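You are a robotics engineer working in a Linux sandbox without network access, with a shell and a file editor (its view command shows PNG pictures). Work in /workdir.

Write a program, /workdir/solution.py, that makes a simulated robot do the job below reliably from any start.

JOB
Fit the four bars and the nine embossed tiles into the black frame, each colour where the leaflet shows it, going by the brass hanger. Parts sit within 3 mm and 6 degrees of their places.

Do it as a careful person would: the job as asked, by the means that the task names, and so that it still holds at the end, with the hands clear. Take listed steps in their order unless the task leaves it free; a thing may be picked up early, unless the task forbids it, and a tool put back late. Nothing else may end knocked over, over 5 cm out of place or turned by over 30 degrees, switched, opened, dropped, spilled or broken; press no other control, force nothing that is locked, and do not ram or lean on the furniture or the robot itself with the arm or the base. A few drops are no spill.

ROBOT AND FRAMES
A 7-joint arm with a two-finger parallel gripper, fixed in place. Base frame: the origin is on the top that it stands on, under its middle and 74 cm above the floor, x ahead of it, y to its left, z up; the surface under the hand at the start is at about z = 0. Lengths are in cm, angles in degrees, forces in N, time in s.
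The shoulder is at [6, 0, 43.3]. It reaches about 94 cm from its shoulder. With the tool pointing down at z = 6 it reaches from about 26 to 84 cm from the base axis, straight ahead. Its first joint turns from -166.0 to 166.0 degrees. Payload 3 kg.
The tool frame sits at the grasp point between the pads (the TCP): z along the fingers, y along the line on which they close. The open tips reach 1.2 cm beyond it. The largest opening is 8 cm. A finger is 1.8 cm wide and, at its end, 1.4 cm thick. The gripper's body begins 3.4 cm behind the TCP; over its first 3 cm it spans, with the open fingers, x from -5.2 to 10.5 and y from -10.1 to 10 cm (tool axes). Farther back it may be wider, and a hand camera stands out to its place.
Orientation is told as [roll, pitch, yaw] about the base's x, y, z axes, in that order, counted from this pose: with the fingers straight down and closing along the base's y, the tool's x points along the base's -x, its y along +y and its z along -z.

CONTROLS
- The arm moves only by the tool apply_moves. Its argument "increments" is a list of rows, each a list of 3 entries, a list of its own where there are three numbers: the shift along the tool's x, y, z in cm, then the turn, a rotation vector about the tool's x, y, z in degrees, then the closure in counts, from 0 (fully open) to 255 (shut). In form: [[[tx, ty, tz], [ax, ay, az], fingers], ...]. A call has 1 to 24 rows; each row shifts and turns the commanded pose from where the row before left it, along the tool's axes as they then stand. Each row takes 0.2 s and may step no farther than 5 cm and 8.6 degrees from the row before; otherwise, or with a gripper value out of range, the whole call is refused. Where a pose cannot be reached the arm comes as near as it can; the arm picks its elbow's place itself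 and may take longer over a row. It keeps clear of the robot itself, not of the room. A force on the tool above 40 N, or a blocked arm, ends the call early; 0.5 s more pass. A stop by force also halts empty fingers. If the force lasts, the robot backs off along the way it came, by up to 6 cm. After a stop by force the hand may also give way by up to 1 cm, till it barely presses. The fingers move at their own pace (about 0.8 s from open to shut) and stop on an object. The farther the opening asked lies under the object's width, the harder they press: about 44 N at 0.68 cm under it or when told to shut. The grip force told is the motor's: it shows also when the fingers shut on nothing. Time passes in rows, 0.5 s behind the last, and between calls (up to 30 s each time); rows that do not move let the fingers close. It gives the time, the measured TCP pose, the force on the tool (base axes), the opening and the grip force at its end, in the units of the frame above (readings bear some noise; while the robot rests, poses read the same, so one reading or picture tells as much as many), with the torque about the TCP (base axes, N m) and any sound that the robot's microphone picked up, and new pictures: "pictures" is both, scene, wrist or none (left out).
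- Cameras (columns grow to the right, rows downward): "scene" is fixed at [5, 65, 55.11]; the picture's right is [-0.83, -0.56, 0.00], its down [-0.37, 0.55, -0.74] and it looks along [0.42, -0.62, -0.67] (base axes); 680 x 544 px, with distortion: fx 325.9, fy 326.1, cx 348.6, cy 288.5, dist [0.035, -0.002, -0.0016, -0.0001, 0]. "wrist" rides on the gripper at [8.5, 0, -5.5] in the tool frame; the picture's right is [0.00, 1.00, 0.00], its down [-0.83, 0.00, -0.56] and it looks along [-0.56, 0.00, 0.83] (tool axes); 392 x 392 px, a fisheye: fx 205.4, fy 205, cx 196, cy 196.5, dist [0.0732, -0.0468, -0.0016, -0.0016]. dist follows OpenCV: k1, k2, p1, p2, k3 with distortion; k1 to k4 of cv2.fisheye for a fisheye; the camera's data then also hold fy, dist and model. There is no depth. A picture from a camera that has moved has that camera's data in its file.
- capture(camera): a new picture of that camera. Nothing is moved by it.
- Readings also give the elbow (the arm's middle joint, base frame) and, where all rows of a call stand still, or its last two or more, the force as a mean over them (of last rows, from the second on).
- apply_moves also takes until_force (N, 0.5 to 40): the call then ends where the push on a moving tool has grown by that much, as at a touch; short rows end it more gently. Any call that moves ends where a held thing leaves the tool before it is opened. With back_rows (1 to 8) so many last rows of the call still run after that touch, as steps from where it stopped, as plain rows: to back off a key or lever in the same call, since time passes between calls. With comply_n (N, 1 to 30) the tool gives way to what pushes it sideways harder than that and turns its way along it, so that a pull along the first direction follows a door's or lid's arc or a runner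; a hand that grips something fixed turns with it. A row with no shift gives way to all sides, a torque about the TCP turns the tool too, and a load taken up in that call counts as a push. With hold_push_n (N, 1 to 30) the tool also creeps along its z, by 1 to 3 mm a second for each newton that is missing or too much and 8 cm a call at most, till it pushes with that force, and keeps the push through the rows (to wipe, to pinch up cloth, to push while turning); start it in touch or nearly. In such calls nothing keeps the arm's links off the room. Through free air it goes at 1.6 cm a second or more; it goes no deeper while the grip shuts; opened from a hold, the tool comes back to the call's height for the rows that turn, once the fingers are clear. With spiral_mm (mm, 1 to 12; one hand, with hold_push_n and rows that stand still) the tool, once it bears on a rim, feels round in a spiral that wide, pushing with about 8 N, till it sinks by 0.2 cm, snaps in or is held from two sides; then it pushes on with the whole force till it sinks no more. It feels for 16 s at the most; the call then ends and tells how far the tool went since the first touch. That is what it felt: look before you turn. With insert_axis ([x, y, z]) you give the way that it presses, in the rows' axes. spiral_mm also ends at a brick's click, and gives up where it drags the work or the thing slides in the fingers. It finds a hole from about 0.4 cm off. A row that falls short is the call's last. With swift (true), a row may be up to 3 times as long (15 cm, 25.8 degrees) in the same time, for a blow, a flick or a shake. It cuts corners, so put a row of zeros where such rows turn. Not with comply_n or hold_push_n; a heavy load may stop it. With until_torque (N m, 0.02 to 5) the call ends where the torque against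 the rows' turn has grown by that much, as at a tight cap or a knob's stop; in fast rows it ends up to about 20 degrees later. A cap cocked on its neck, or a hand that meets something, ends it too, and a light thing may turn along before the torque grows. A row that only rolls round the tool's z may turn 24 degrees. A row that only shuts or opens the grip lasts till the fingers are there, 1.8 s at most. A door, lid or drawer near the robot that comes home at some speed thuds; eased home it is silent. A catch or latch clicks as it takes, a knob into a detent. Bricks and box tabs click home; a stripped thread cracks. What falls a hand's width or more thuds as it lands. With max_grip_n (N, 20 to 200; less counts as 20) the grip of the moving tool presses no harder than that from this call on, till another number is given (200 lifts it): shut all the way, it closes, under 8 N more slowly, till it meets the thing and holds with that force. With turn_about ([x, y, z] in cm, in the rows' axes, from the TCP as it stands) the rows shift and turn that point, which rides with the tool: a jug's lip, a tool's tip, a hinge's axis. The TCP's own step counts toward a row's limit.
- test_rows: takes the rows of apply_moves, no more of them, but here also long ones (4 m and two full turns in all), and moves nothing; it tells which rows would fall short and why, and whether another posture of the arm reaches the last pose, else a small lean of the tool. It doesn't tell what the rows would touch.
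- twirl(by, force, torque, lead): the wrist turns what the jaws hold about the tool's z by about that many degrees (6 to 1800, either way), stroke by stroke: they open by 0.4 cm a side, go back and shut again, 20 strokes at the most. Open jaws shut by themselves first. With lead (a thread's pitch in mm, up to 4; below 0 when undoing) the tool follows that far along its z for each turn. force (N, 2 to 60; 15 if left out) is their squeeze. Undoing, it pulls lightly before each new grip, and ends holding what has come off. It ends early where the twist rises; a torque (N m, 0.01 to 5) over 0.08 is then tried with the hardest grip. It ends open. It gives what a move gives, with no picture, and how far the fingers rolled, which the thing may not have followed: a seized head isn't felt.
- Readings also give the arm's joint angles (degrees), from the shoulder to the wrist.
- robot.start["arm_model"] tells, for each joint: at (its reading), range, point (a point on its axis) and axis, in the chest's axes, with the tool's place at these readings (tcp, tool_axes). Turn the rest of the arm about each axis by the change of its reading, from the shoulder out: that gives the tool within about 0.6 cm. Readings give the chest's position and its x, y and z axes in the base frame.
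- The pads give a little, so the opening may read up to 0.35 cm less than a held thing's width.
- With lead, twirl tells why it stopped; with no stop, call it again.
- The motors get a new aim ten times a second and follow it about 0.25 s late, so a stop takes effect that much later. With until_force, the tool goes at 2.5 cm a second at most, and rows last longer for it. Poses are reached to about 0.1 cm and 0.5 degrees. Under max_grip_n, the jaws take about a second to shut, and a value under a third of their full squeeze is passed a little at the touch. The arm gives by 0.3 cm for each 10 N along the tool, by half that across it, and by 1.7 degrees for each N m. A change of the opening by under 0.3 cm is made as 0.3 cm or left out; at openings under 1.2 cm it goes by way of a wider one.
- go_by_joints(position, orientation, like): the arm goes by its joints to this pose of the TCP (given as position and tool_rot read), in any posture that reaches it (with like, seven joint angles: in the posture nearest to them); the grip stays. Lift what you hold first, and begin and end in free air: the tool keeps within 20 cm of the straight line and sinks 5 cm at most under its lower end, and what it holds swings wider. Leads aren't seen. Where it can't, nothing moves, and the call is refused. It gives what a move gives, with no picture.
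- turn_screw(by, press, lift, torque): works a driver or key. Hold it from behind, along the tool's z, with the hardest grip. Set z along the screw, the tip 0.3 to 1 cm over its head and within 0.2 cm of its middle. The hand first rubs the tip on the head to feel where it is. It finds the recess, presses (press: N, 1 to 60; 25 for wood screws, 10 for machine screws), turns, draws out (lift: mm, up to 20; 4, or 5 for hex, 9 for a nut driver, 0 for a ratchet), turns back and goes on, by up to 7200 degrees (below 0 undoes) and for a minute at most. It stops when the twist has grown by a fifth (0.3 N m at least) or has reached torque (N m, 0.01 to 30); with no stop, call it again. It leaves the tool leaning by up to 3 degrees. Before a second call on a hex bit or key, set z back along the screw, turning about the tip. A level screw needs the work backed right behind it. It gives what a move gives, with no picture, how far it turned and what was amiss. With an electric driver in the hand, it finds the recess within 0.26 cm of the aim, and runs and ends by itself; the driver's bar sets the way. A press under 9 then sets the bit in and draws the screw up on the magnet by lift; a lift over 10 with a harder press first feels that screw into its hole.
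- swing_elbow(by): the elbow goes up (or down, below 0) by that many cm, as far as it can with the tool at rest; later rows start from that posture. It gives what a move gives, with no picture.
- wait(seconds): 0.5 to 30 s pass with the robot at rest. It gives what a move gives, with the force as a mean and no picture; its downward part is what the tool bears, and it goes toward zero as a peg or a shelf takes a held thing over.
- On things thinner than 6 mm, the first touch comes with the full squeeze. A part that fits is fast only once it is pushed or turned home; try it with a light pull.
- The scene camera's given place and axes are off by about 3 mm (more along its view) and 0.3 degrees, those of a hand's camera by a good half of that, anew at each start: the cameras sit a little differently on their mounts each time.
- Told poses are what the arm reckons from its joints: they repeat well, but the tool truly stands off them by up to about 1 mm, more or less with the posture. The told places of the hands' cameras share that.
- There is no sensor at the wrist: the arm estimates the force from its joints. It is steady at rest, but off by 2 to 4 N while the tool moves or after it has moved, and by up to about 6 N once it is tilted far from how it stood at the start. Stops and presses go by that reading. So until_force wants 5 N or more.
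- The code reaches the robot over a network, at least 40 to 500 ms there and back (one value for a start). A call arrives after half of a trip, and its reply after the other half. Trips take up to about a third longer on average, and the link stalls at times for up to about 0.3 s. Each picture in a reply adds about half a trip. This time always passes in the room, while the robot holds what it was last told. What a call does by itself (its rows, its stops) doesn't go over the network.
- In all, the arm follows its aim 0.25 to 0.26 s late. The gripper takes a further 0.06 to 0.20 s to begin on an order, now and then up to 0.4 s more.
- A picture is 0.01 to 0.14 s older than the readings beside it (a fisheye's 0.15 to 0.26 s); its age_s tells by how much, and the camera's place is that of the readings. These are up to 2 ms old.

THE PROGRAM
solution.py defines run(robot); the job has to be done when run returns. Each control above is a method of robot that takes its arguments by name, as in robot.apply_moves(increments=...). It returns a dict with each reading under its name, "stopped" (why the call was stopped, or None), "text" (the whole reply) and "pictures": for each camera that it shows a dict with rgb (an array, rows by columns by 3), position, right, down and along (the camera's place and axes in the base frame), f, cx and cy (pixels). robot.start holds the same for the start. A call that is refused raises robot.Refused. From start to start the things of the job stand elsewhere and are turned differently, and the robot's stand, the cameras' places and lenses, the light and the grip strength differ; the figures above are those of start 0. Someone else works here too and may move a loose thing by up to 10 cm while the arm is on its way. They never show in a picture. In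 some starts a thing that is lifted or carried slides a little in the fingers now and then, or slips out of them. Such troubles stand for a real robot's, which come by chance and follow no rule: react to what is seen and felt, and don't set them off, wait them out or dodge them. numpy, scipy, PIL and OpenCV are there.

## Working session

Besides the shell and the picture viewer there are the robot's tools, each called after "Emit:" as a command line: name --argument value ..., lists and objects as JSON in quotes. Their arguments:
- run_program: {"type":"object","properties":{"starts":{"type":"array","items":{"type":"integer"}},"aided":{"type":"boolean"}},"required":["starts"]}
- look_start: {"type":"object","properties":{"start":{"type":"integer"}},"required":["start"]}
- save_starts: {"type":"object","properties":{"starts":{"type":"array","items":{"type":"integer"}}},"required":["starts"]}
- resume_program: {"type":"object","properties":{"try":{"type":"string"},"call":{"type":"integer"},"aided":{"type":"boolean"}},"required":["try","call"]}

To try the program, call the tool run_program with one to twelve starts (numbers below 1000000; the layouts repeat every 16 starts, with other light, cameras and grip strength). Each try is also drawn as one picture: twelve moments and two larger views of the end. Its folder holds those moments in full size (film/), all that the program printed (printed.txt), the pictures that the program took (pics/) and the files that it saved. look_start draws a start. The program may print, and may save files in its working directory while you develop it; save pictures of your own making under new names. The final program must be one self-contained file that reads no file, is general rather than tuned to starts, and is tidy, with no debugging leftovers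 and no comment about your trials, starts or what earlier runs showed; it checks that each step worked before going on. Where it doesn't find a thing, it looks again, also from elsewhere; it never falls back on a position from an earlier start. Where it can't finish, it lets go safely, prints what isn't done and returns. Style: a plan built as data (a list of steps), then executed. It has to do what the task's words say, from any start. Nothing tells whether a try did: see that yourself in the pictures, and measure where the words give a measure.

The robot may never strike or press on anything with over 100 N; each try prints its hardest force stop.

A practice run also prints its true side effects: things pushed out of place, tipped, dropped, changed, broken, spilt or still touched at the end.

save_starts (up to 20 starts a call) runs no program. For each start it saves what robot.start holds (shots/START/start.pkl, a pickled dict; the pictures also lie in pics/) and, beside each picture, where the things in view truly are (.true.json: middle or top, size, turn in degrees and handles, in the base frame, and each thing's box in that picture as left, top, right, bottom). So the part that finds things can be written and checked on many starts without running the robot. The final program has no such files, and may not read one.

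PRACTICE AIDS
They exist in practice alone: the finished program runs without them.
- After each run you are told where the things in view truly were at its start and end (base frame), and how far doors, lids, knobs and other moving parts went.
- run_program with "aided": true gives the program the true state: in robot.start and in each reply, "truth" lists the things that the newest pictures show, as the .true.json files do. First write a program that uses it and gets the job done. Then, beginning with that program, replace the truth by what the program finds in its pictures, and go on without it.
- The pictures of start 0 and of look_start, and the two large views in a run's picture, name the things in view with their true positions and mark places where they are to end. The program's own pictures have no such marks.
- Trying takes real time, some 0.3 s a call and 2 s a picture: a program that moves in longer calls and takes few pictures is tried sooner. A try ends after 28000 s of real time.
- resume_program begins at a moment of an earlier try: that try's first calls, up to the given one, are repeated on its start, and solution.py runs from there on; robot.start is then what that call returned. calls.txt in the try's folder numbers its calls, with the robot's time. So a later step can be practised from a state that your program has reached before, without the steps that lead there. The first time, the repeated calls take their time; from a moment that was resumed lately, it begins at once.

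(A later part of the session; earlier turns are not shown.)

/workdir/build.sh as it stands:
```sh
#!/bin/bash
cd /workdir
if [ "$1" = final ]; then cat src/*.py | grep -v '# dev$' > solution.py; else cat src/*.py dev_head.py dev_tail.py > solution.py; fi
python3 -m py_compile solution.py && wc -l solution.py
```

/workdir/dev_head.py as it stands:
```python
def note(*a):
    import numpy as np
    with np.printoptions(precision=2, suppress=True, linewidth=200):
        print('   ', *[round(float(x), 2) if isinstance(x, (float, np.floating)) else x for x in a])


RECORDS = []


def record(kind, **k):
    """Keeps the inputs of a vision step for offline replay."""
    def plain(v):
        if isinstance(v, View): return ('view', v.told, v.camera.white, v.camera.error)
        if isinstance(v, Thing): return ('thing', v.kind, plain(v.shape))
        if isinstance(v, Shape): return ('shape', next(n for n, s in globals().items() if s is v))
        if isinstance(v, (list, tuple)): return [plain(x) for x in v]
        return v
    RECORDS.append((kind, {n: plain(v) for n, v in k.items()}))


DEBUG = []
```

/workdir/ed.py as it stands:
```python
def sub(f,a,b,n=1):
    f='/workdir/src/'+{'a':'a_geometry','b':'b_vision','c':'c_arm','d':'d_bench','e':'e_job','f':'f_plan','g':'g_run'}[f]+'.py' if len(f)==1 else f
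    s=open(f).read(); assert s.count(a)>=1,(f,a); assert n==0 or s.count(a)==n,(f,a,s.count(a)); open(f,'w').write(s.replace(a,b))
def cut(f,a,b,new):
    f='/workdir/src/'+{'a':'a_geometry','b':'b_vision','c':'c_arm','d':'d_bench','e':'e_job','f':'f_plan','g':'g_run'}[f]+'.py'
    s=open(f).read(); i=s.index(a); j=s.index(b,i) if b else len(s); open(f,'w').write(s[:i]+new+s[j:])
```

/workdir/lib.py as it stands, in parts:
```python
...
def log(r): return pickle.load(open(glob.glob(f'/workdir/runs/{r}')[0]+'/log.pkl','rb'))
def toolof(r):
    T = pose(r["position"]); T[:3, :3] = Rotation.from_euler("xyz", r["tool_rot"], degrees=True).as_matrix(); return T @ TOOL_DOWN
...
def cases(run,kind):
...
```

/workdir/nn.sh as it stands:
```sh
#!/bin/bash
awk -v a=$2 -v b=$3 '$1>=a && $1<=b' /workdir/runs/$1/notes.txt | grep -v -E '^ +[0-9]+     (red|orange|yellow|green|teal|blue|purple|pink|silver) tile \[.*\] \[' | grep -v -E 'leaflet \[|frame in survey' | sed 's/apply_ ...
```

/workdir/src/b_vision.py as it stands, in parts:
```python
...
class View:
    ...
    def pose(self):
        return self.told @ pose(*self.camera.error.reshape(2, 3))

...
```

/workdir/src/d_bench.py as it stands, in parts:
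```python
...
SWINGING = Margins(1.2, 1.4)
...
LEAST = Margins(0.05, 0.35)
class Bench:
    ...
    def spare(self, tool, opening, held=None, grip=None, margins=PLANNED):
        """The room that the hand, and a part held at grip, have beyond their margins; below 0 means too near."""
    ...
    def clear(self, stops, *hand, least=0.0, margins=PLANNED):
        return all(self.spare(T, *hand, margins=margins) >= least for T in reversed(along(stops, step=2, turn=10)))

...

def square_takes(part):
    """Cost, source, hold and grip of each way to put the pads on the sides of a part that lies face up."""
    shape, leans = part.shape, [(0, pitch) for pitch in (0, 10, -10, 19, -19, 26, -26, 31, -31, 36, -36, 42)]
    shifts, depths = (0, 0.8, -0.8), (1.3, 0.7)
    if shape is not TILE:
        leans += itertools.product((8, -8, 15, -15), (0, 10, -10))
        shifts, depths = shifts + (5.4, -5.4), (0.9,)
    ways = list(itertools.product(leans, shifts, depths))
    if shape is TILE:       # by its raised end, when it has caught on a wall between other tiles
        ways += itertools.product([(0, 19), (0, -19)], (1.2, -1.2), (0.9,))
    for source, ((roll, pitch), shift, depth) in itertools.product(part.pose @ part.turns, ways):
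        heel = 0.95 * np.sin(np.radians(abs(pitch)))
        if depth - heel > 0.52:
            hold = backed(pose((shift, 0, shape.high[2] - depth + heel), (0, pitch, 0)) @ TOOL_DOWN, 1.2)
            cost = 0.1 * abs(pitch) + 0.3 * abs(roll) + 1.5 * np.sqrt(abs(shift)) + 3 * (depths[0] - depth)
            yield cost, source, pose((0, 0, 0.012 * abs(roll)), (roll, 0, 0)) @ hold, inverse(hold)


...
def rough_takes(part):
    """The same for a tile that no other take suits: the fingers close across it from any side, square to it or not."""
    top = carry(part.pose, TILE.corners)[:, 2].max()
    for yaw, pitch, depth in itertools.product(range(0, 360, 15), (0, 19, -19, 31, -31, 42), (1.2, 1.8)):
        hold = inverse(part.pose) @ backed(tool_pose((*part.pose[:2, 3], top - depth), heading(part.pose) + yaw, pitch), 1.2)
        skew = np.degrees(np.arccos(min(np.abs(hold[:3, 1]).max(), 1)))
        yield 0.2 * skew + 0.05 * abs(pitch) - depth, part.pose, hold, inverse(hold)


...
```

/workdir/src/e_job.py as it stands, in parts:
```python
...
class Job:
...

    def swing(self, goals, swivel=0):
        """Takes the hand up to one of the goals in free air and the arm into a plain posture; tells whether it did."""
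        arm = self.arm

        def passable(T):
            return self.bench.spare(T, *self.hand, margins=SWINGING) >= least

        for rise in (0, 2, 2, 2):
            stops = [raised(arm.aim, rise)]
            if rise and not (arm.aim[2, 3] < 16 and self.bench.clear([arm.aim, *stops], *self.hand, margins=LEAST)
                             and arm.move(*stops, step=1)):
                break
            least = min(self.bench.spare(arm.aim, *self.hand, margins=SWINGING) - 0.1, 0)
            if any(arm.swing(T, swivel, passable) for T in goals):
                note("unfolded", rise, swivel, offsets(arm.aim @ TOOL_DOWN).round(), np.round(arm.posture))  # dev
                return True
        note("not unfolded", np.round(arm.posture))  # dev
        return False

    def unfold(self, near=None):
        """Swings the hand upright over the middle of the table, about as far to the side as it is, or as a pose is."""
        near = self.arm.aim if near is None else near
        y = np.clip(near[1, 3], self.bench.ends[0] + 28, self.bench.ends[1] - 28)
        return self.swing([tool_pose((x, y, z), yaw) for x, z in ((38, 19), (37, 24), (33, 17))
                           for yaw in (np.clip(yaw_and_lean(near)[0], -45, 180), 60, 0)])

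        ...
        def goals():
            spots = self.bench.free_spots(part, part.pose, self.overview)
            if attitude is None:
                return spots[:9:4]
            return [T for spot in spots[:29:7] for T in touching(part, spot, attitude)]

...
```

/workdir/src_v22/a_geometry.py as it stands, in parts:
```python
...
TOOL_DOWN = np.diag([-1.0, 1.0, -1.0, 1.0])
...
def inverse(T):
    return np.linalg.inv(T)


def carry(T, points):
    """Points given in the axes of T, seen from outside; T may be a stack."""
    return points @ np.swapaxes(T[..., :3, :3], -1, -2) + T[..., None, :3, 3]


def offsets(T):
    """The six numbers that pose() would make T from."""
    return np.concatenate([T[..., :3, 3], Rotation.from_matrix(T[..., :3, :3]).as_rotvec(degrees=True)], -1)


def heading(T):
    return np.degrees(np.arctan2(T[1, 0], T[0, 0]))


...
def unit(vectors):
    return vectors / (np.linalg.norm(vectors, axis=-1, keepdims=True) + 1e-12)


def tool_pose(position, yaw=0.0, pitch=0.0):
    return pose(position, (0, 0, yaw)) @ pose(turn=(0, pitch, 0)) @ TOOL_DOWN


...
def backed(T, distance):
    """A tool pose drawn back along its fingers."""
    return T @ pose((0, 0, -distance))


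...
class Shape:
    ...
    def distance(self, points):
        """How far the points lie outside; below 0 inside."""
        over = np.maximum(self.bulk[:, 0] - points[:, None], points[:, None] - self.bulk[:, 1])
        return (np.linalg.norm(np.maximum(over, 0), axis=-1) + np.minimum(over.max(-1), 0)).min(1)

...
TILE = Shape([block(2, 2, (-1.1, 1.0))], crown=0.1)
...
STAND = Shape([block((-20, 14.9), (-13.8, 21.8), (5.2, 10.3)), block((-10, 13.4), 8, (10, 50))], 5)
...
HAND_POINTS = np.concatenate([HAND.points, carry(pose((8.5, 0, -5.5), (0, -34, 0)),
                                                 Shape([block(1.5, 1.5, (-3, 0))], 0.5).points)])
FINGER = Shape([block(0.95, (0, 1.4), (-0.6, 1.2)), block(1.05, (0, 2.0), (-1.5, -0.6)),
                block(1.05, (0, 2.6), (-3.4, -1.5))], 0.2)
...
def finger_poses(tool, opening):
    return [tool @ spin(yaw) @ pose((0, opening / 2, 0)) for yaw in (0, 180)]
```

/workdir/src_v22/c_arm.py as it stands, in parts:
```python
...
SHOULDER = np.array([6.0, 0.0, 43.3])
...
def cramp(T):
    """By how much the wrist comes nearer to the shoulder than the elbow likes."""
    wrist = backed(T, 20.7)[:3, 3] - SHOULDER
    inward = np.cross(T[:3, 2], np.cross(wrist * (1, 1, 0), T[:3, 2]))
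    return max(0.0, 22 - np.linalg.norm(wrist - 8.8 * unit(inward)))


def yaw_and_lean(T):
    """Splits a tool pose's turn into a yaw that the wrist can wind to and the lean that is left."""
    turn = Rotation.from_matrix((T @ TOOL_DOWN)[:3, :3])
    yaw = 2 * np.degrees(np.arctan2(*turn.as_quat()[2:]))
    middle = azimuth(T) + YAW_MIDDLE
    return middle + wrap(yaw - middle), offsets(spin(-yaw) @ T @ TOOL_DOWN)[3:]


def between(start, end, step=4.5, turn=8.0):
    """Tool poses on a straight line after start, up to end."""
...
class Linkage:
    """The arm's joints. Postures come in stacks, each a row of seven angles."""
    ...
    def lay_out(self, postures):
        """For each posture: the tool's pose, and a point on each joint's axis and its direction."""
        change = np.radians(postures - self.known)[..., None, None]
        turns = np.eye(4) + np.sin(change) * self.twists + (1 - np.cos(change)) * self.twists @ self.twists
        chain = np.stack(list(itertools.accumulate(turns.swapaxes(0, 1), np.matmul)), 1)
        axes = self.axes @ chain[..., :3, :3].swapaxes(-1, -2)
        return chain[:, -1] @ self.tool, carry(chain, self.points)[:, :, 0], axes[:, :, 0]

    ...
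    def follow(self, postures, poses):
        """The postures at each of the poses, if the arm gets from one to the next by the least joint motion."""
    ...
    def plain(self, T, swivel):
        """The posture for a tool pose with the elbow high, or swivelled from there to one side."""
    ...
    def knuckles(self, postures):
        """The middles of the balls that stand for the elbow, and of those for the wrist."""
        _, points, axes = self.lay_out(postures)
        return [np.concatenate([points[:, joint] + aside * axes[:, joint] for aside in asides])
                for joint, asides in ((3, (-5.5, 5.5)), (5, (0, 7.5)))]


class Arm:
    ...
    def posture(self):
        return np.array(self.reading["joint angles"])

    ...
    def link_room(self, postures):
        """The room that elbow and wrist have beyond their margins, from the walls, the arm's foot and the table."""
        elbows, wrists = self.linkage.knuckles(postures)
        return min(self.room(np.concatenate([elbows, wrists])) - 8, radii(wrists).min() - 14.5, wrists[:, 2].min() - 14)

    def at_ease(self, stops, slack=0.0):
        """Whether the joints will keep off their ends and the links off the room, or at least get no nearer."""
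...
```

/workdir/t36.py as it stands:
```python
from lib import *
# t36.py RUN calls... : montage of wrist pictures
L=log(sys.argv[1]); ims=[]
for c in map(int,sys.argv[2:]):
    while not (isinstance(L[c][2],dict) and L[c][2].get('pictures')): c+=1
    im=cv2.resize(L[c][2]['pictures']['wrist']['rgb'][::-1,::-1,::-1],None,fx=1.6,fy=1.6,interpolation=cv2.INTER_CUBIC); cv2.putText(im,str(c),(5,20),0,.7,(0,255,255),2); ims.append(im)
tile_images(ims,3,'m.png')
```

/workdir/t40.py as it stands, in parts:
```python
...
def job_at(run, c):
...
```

```bash
cd /workdir && cat t33.py; python3 t33.py 023_start3 543 556; python3 t33.py 023_start8 360 368; ./nn.sh 023_start8 359 372 170; grep ends runs/023_start6/notes.txt; ./nn.sh 023_start6 405 419 170
```

```text
from lib import *
# t33.py RUN a b : calls
L=log(sys.argv[1])
for i in range(int(sys.argv[2]),int(sys.argv[3])+1):
    n,kw,r=L[i]
    if n=='test_rows' or not isinstance(r,dict): continue
    inc=kw.get('increments',[])
    print(i,n[:5],len(inc),inc and np.round(inc[0][0],2),inc and inc[0][2],{k:v for k,v in kw.items() if k.startswith('until')} or '','p',np.array(r['position']),np.round(r['tool_rot']),'F',np.array(r['wrist_force']),r['opening'],np.round(r['joint angles']),(r['stopped'] or '')[:18])
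543 apply 14 [ 0.81 -2.24 -0.41] 255  p [33.03 -4.66  7.17] [-0. 42. 90.] F [0.9 1.7 0.5] 3.92 [ 82.  56. -36. 161.  42.   5. -83.] 
544 apply 2 [0.  2.5 0. ] 255  p [28.02 -4.71  7.22] [-0. 42. 90.] F [-0.1  0.4  0.2] 3.92 [ 82.  53. -29. 167.  45.   0. -79.] 
545 apply 12 [-0.19  0.    0.21] 255 {'until_force': 5} p [27.99 -4.74  3.94] [-0. 42. 90.] F [0.7 2.1 2.2] 3.92 [ 75.  58. -24. 163.  44.  -3. -78.] stopped in row 12:
546 apply 1 [0. 0. 0.] 105  p [27.99 -4.74  3.94] [ 0. 42. 90.] F [0.5 1.7 1.3] 4.73 [ 75.  58. -24. 163.  44.  -3. -78.] 
547 apply 2 [0. 0. 0.] 105  p [27.99 -4.74  3.94] [ 0. 42. 90.] F [0.5 1.7 1.3] 4.73 [ 75.  58. -24. 163.  44.  -3. -78.] 
548 apply 3 [ 0.    0.   -1.35] 105  p [27.98 -1.99  6.97] [-0. 42. 90.] F [1.2 1.9 1.8] 4.73 [ 89.  52. -31. 166.  44.   7. -75.] 
549 apply 3 [ 0.45 -0.   -0.49] 0  p [27.95 -2.    8.86] [ 0. 42. 90.] F [0.3 1.1 0.6] 7.99 [ 94.  49. -36. 169.  42.  10. -75.] 
550 apply 3 [ 0.45 -0.   -0.49] 0  p [27.98 -1.98 10.91] [ 0. 42. 90.] F [-0.2  0.5  1.6] 7.99 [100.  47. -42. 171.  41.  13. -75.] 
551 apply 3 [ 0.45 -0.   -0.49] 0  p [27.95 -1.99 12.89] [ 0. 42. 90.] F [ 0.5 -0.3  0.2] 7.99 [107.  45. -49. 173.  39.  16. -75.] 
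552 apply 3 [ 0.45 -0.   -0.49] 0  p [27.97 -2.06 14.91] [ 0. 42. 90.] F [0.3 0.9 1. ] 7.99 [120.  49. -56. 174.  51.  25. -85.] 
553 apply 3 [ 0.45 -0.   -0.49] 0  p [28.04 -2.01 16.84] [ 0. 42. 90.] F [0.  1.5 1.4] 7.99 [133.  60. -61. 174.  63.  39. -94.] 
554 apply 1 [0. 0. 0.] 0  p [28.02 -2.06 16.82] [-0. 42. 90.] F [-0.2  1.6  1.6] 7.99 [132.  60. -61. 174.  63.  39. -94.] 
555 apply 1 [0. 0. 0.] 0  p [28.02 -2.06 16.82] [-0. 42. 90.] F [-0.2  1.6  1.6] 7.99 [132.  60. -61. 174.  63.  39. -94.] 
556 apply 1 [0. 0. 0.] 0  p [28.02 -2.06 16.82] [-0. 42. 90.] F [-0.3  1.6  1.5] 7.99 [132.  60. -61. 174.  63.  39. -94.] 
360 go_by 0 [] []  p [36.02 17.82 15.99] [  0.  31. -11.] F [-1.  -1.4  1.7] 7.97 [ 20.  15.   5. 147.  22.  47.  16.] 
363 apply 7 [ 1.85 -0.82  3.62] 54  p [21.83 17.13  7.38] [  0.  31. -11.] F [-1.6 -2.1  3.6] 6.26 [ 19.  26.  19. 162.  45.  21.   3.] 
365 apply 1 [-0.07  0.02  2.59] 54  p [20.59 17.44  5.15] [  0.  31. -10.] F [-1.  -0.8  4.4] 6.26 [ 17.  32.  22. 160.  46.  16.   1.] 
366 apply 7 [-0.   0.   0.5] 54 {'until_force': 8} p [18.91 17.73  2.34] [  0.  31. -10.] F [-2.1 -0.6  3.8] 6.26 [ 15.  41.  25. 158.  49.   9.  -3.] stopped in row 7: 
367 apply 1 [-0.  0.  0.] 255  p [18.91 17.73  2.34] [  0.  31. -10.] F [-1.9 -0.6  3.9] 3.95 [ 15.  41.  25. 158.  49.   9.  -3.] 
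368 apply 2 [-0.  0.  0.] 255  p [18.91 17.73  2.34] [  0.  31. -10.] F [-1.8 -0.4  3.8] 3.95 [ 15.  41.  25. 158.  49.   9.  -3.] 
 359 examined pink tile 4 [ 18.2 17.93 1.9 152.5 95.62 0. ] 180.0 0.57 [33, 36]
 359 staging pink tile turning_takes
 359 staging pink tile rough_takes
 360 unfolded 0 0 [ 36. 18. 16. 3. 31. -11.] [ 20. 15. 5. 147. 22. 47. 16.]
 362 pink tile [ 0.16 0.6 -0.33 -124.96 -95.88 -34.65] 6.3 0.05 789.9
 363 seen [-0.01 0. 0.1 0.25 -0.12 -0.57] 179.72 0.46 [ 19. 26. 19. 162. 45. 21. 3.]
 366 ## 366 apply_moves stopped in row 7: the force on the tool passed its limit at 40 N (the readings are from after the stop); the commanded pose is now
 371 set down [ 32. 56. 5.1 -152.5 -95.62 -0. ]
 372 ## 372 touch 12
   5     ends (np.float64(-25.5), np.float64(93.0))
 412 unfolded 0 0 [ 38. 3. 19. 0. 0. -45.] [ -2. -3. 6. 170. 1. 13. 49.]
 413 unfolded 0 0 [ 38. 3. 19. 0. 0. -45.] [ -1. -3. 6. 170. 2. 13. 48.]
 414 unfolded 0 0 [ 38. 3. 19. 0. 0. -45.] [ -1. -3. 6. 170. 2. 13. 48.]
 415 unfolded 0 0 [ 38. 3. 19. 0. 0. -45.] [ -1. -3. 6. 170. 2. 13. 48.]
 416 unfolded 0 0 [ 38. 3. 19. 0. 0. -45.] [ -1. -3. 6. 170. 2. 13. 48.]
 417 unfolded 0 0 [ 38. 3. 19. 0. 0. -45.] [ -1. -3. 6. 170. 2. 13. 48.]
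 418 unfolded 0 0 [ 38. 3. 19. 0. 0. -45.] [ -1. -3. 6. 170. 2. 13. 48.]
 418 examined pink tile 1 [ 22.16 -19.27 1.1 -0. -0. 31.5 ] 0.0 0.66 [36, 36]
 418 staging pink tile square_takes
 418 staging pink tile rough_takes
 418 Trouble at 'fit the pink tile': the pink tile could not be taken where it lay
```

```bash
cd /workdir && cat > t41.py <<'E'
from lib import *
L=log('023_start8'); r=L[366][2]; print(r['text'][:900])
T=toolof(r); body=carry(T,HAND_POINTS); d=STAND.distance(body); i=d.argmin(); print('stand',d.min(),HAND_POINTS[i],body[i]); print('lowest body',body[:,2].min())
lk=Linkage(L[0][2]); q=np.array([r['joint angles']]); print(lk.knuckles(q)); print(lk.lay_out(q)[1])
for t in L[363][2]['truth']: print(t['name'],t['centre'],t['yaw'],t['tilt'])
print([carry(F,FINGER.points).min(0) for F in finger_poses(T,6.26)])
E
python3 t41.py; python3 t36.py 023_start8 363
```

```text
time_s: 797.1
position: [18.91, 17.73, 2.34]
tool_rot: [0.0, 31.4, -10.1]
wrist_force: [-2.1, -0.6, 3.8]
moment: [-0.25, -0.39, 0.03]
opening: 6.26
gripper_force: 0.0
joint angles: [15.1, 41.0, 24.8, 157.9, 49.2, 8.8, -2.6]
elbow: [30.6, 10.19, 62.2]
joints allow a turn about the tool's z of: [20.0, -30.0]
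chest position: [-0.0, -0.02, 43.29]
chest axes: [[1.0, 0.0, 0.0], [0.0, 1.0, 0.0], [0.0, 0.0, 1.0]]
stops so far: 1, the hardest at 40 N
stopped in row 7: the force on the tool passed its limit at 40 N (the readings are from after the stop); the commanded pose is now the measured one
stand 1.0950667734653177 [ 9.74 -1.25 -4.66] [12.89 17.53 11.4 ]
lowest body 4.1479524838709025
[array([[33.56,  5.82, 60.71],
       [27.6 , 14.56, 63.74]]), array([[22.2 , 17.53, 24.55],
       [23.8 , 24.85, 24.38]])]
[[[ 6.   -0.02 43.29]
  [ 6.   -0.02 43.29]
  [26.02  5.39 67.14]
  [30.58 10.19 62.23]
  [22.2  17.53 24.55]
  [22.2  17.53 24.55]
  [24.03 16.81 10.85]]]
tile frame [33.6, 35.6, 0.9] -90.0 0
dark bar [30.2, 35.6, 1.2] 90.0 0
dark bar [35.6, 35.6, 1.2] -90.0 0
pale bar [32.9, 32.9, 1.2] -180.0 0
pale bar [32.9, 38.2, 1.2] 0.0 0
purple embossed tile [28.4, 7.0, 1.9] -89.0 0
orange embossed tile [43.0, -6.0, 1.8] -108.0 19
teal embossed tile [20.8, 6.9, 1.9] -89.0 0
green embossed tile [32.8, 40.8, 1.7] 91.0 0
silver embossed tile [26.5, 12.5, 1.9] -175.0 0
pink embossed tile [18.3, 17.9, 1.9] 64.0 180
red embossed tile [38.3, 40.9, 1.7] -90.0 0
blue embossed tile [38.3, 35.5, 1.7] 90.0 0
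yellow embossed tile [38.2, 30.2, 1.7] -89.0 0
inked tile board [29.4, 6.0, 0.4] -89.0 0
tile panel leaflet [58.1, 36.3, 13.3] -90.0 0
[array([18.06, 20.35,  0.82]), array([16.72, 11.63,  0.82])]
```

View /workdir/m.png

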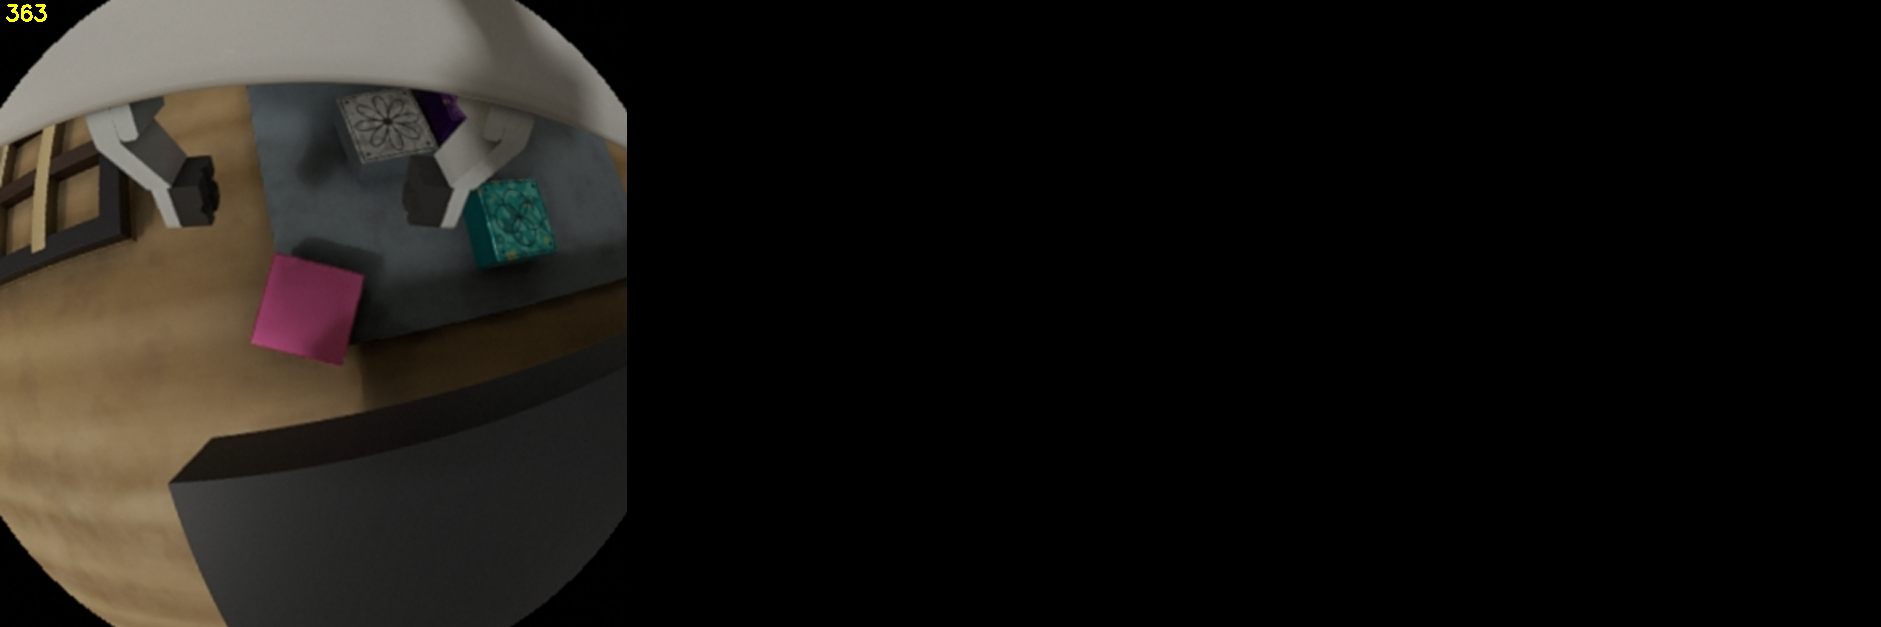

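```bash
cd /workdir && cat > /tmp/e5.py <<'E'
from ed import *
cut('d','''    top = carry(part.pose, TILE.corners)''','''        skew = np''','''    top = carry(part.pose, TILE.corners)[:, 2].max()
    for yaw, pitch, depth in itertools.product(range(0, 360, 15), (0, 19, -19, 31, -31, 42), (1.3, 1.7)):
        tips = tool_pose((*part.pose[:2, 3], top - depth + heel(pitch)), heading(part.pose) + yaw, pitch)
        hold = inverse(part.pose) @ backed(tips, 1.2)
''')
sub('d','''        heel = 0.95 * np.sin(np.radians(abs(pitch)))
        if depth - heel > 0.52:
            hold = backed(pose((shift, 0, shape.high[2] - depth + heel), (0, pitch, 0)) @ TOOL_DOWN, 1.2)
''','''        if depth - heel(pitch) > 0.52:
            hold = backed(tool_pose((shift, 0, shape.high[2] - depth + heel(pitch)), 0, pitch), 1.2)
''')
sub('d','''def square_takes(part):''','''def heel(pitch):
    """How far the edge of a leaning finger reaches below the middle of its tip."""
    return 0.95 * np.sin(np.radians(abs(pitch)))


def square_takes(part):''')
E
python3 /tmp/e5.py; cat > t42.py <<'E'
from t40 import *
run='023_start3'; L=log(run)
c=[c for c in cases(run,'round') if c.views[-1].call<=532][-1]
job,part=job_at(run,c); part.pose=pose((28,-5,2.8)); arm=job.arm
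def go(position,orientation,like): raise ZeroDivisionError
arm.robot.go_by_joints=go
def report(tag):
    least=min(job.bench.spare(arm.aim,8,margins=SWINGING)-.1,0); out=[]
    y=np.clip(arm.aim[1,3],job.bench.ends[0]+28,job.bench.ends[1]-28)
    for x,z in ((38,19),(37,24),(33,17)):
        for yaw in (np.clip(yaw_and_lean(arm.aim)[0],-45,180),60,0):
            ps=np.linspace(arm.posture,arm.linkage.plain(tool_pose((x,y,z),yaw),0),30)
            e,w=arm.linkage.knuckles(ps)
            out.append((arm.link_room(ps)-min(arm.link_room(ps[:1])-.2,0),min(job.bench.spare(T,8,margins=SWINGING) for T in arm.linkage.lay_out(ps)[0])-least))
    print(tag,arm.aim[:3,3],arm.posture.round(),round(arm.link_room(arm.posture[None]),1),round(cramp(arm.aim),1),max(out,key=min))
for call in (548,551,553):
    arm.reading=L[call][2]; arm.aim=arm.tool; report(call)
    for k in range(4):
        T=pose(3*unit((arm.aim[:3,3]-SHOULDER)*(1,1,0))+(0,0,2 if arm.aim[2,3]<16 else 0))@arm.aim
        *_,q=arm.linkage.follow(arm.posture[None],between(arm.aim,T,1)); ok=job.bench.clear([arm.aim,T],8,margins=LEAST)
        arm.reading={'joint angles':q[0]}; arm.aim=T; report(f'  +{k} {ok}')
E
OMP_NUM_THREADS=1 python3 t42.py
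```

```text
548 [27.98 -1.99  6.97] [ 89.  52. -31. 166.  44.   7. -75.] 2.4 0.0 (np.float64(2.3553871650455918), np.float64(-1.2900877339068955))
  +0 True [30.97 -2.26  8.97] [ 92.  52. -40. 165.  40.  11. -78.] 4.8 0.0 (np.float64(4.735656678969953), np.float64(0.4462996857424))
  +1 True [33.96 -2.53 10.97] [ 94.  52. -48. 164.  37.  15. -81.] 7.3 0.0 (np.float64(6.484078643538108), np.float64(2.364810769667106))
  +2 True [36.94 -2.8  12.97] [ 95.  52. -54. 162.  34.  18. -84.] 9.9 0.0 (np.float64(7.955546164785897), np.float64(3.9822253080024876))
  +3 True [39.93 -3.07 14.97] [ 95.  53. -60. 159.  31.  22. -86.] 11.7 0.0 (np.float64(8.849988320584831), np.float64(2.517518173457458))
551 [27.95 -1.99 12.89] [107.  45. -49. 173.  39.  16. -75.] 2.4 0.9 (np.float64(2.3325974997844305), np.float64(-2.2498569893513714))
  +0 True [30.94 -2.26 14.89] [110.  46. -58. 171.  35.  20. -79.] 4.8 0.0 (np.float64(4.200362350386754), np.float64(-0.5690345502523289))
  +1 True [33.93 -2.53 16.89] [110.  48. -66. 169.  32.  24. -82.] 7.4 0.0 (np.float64(5.832916151963719), np.float64(1.0609251096827728))
  +2 True [36.91 -2.8  16.89] [104.  50. -65. 165.  31.  24. -84.] 10.0 0.0 (np.float64(7.480107016222711), np.float64(3.16639957045007))
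  +3 True [39.9  -3.07 16.89] [ 99.  52. -65. 160.  29.  24. -86.] 12.7 0.0 (np.float64(8.850132394837242), np.float64(3.490861846102224))
553 [28.04 -2.01 16.84] [133.  60. -61. 174.  63.  39. -94.] 3.6 3.0 (np.float64(2.1721420144096157), np.float64(-5.718470831083749))
  +0 True [31.03 -2.28 16.84] [125.  63. -62. 170.  62.  38. -98.] 6.1 0.7 (np.float64(3.842864616287237), np.float64(-3.7607439121741133))
  +1 True [34.02 -2.55 16.84] [ 119.   66.  -63.  165.   61.   37. -102.] 8.6 0.0 (np.float64(5.445142092725174), np.float64(-1.7680798660552024))
  +2 True [37.   -2.83 16.84] [ 113.   68.  -64.  161.   59.   37. -104.] 11.3 0.0 (np.float64(6.991474782036427), np.float64(0.16772928184501845))
  +3 True [39.99 -3.1  16.84] [ 107.   70.  -64.  156.   58.   37. -106.] 11.7 0.0 (np.float64(7.8622326246557), np.float64(1.9827577940340366))
```

```bash
cd /workdir && cat > /tmp/e6.py <<'E'
from ed import *
cut('e','''        for rise in (0, 2, 2, 2):''','''        note("not unfolded"''','''        for edged in range(6):
            if edged and not self.edge_towards(goals[0]):
                break
            least = min(self.bench.spare(arm.aim, *self.hand, margins=SWINGING) - 0.1, 0)
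            if any(arm.swing(T, swivel, passable) for T in goals):
                note("unfolded", edged, swivel, offsets(arm.aim @ TOOL_DOWN).round(), np.round(arm.posture))  # dev
                return True
''')
sub('e','''    def swing(self, goals, swivel=0):''','''    def edge_towards(self, goal):
        """Shifts the hand a little towards a goal in free air, or else up or outwards; tells whether it did."""
        arm = self.arm
        shifts = goal[:3, 3] - arm.aim[:3, 3], (0, 0, goal[2, 3] - arm.aim[2, 3]), (arm.aim[:3, 3] - SHOULDER) * (1, 1, 0)
        for stop in (pose(3 * unit(np.array(shift))) @ arm.aim for shift in shifts if np.linalg.norm(shift) > 2):
            if self.bench.clear([arm.aim, stop], *self.hand, margins=LEAST) and arm.at_ease([stop], 1.3):
                return arm.move(stop, step=1)
        return False

    def swing(self, goals, swivel=0):''')
sub('e','(0, 0, goal[2, 3] - arm.aim[2, 3]),','(0, 0, max(20 - arm.aim[2, 3], 0)),')
E
python3 /tmp/e6.py; grep -h "unfolded" runs/019_*/notes.txt runs/02[23]_start[168]/notes.txt | awk '{print $2, $3}' | sort | uniq -c; cat > t43.py <<'E'
from t40 import *
run='023_start3'; L=log(run)
c=[c for c in cases(run,'round') if c.views[-1].call<=532][-1]
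job,part=job_at(run,c); part.pose=pose((28,-5,2.8)); arm=job.arm
def go(position,orientation,like): return dict(position=position,tool_rot=orientation,stopped=None,opening=8,**{'joint angles':like})
arm.robot.go_by_joints=go
def move(T,step):
    *_,q=arm.linkage.follow(arm.posture[None],between(arm.aim,T,1)); arm.reading={'joint angles':q[0],'opening':8}; arm.aim=T; print('   ',T[:3,3],q[0].round()); return True
arm.move=move
for call in (548,551,553):
    arm.reading=L[call][2]; arm.aim=arm.tool; print(call,job.unfold())
E
OMP_NUM_THREADS=1 python3 t43.py
```

```text
      6 not unfolded
    139 unfolded 0
      4 unfolded 2
    [29.9  -1.99  9.28] [ 94.  50. -40. 167.  41.  11. -77.]
    [31.82 -1.99 11.58] [ 99.  49. -48. 167.  38.  15. -79.]
    unfolded 2 0 [38. -2. 19.  0.  0. 90.] [ -4.  -3.  -0. 170.  -0.  13. -94.]
548 True
    [30.51 -1.99 14.45] [109.  46. -57. 172.  36.  20. -78.]
    [33.08 -1.99 16.01] [110.  48. -63. 169.  33.  23. -81.]
    unfolded 2 0 [38. -2. 19.  0.  0. 90.] [ -4.  -3.  -0. 170.  -0.  13. -94.]
551 True
    [30.97 -2.01 17.48] [127.  63. -64. 170.  60.  40. -98.]
    [33.9  -2.01 18.11] [ 122.   65.  -66.  166.   58.   40. -100.]
    [36.84 -2.01 18.75] [ 117.   67.  -68.  162.   56.   40. -103.]
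    [39.83 -2.21 18.75] [ 111.   69.  -69.  158.   55.   40. -104.]
    unfolded 4 0 [38. -2. 19.  0.  0.  0.] [ -4.  -3.  -0. 170.  -0.  13.  -4.]
553 True
```

```bash
cd /workdir && ./build.sh final && awk 'length>120{print FILENAME":"FNR": "$0}' solution.py; python3 -m pyflakes solution.py 2>&1 | head
```

```text
1740 solution.py
solution.py:579:     """How plainly the upper face of a tile at T is patterned; if it shows in no picture, between plain and patterned."""
solution.py:1219:         shifts = goal[:3, 3] - arm.aim[:3, 3], (0, 0, max(20 - arm.aim[2, 3], 0)), (arm.aim[:3, 3] - SHOULDER) * (1, 1, 0)
python3.13: No module named pyflakes
```

```bash
cd /workdir && cat > /tmp/e7.py <<'E'
from ed import *
sub('b','''"""How plainly the upper face of a tile at T is patterned; if it shows in no picture, between plain and patterned."""''','''"""How plainly the upper face of a tile at T is patterned; a middling value if no picture shows that face."""''')
sub('e','''        arm = self.arm
        shifts = goal[:3, 3] - arm.aim[:3, 3], (0, 0, max(20 - arm.aim[2, 3], 0)), (arm.aim[:3, 3] - SHOULDER) * (1, 1, 0)
        for stop in (pose(3 * unit(np.array(shift))) @ arm.aim for shift in shifts if np.linalg.norm(shift) > 2):
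''','''        arm, here = self.arm, self.arm.aim[:3, 3]
        shifts = np.array([goal[:3, 3] - here, (0, 0, max(20 - here[2], 0)), (here - SHOULDER) * (1, 1, 0)])
        for stop in (pose(3 * unit(shift)) @ arm.aim for shift in shifts if np.linalg.norm(shift) > 2):
''')
E
python3 /tmp/e7.py; ./build.sh final; awk 'length>120{print FILENAME":"FNR": "$0}' solution.py; ./build.sh; OMP_NUM_THREADS=1 python3 t43.py | tail -2
```

```text
1740 solution.py
1825 solution.py
    unfolded 4 0 [38. -2. 19.  0.  0.  0.] [ -4.  -3.  -0. 170.  -0.  13.  -4.]
553 True
```

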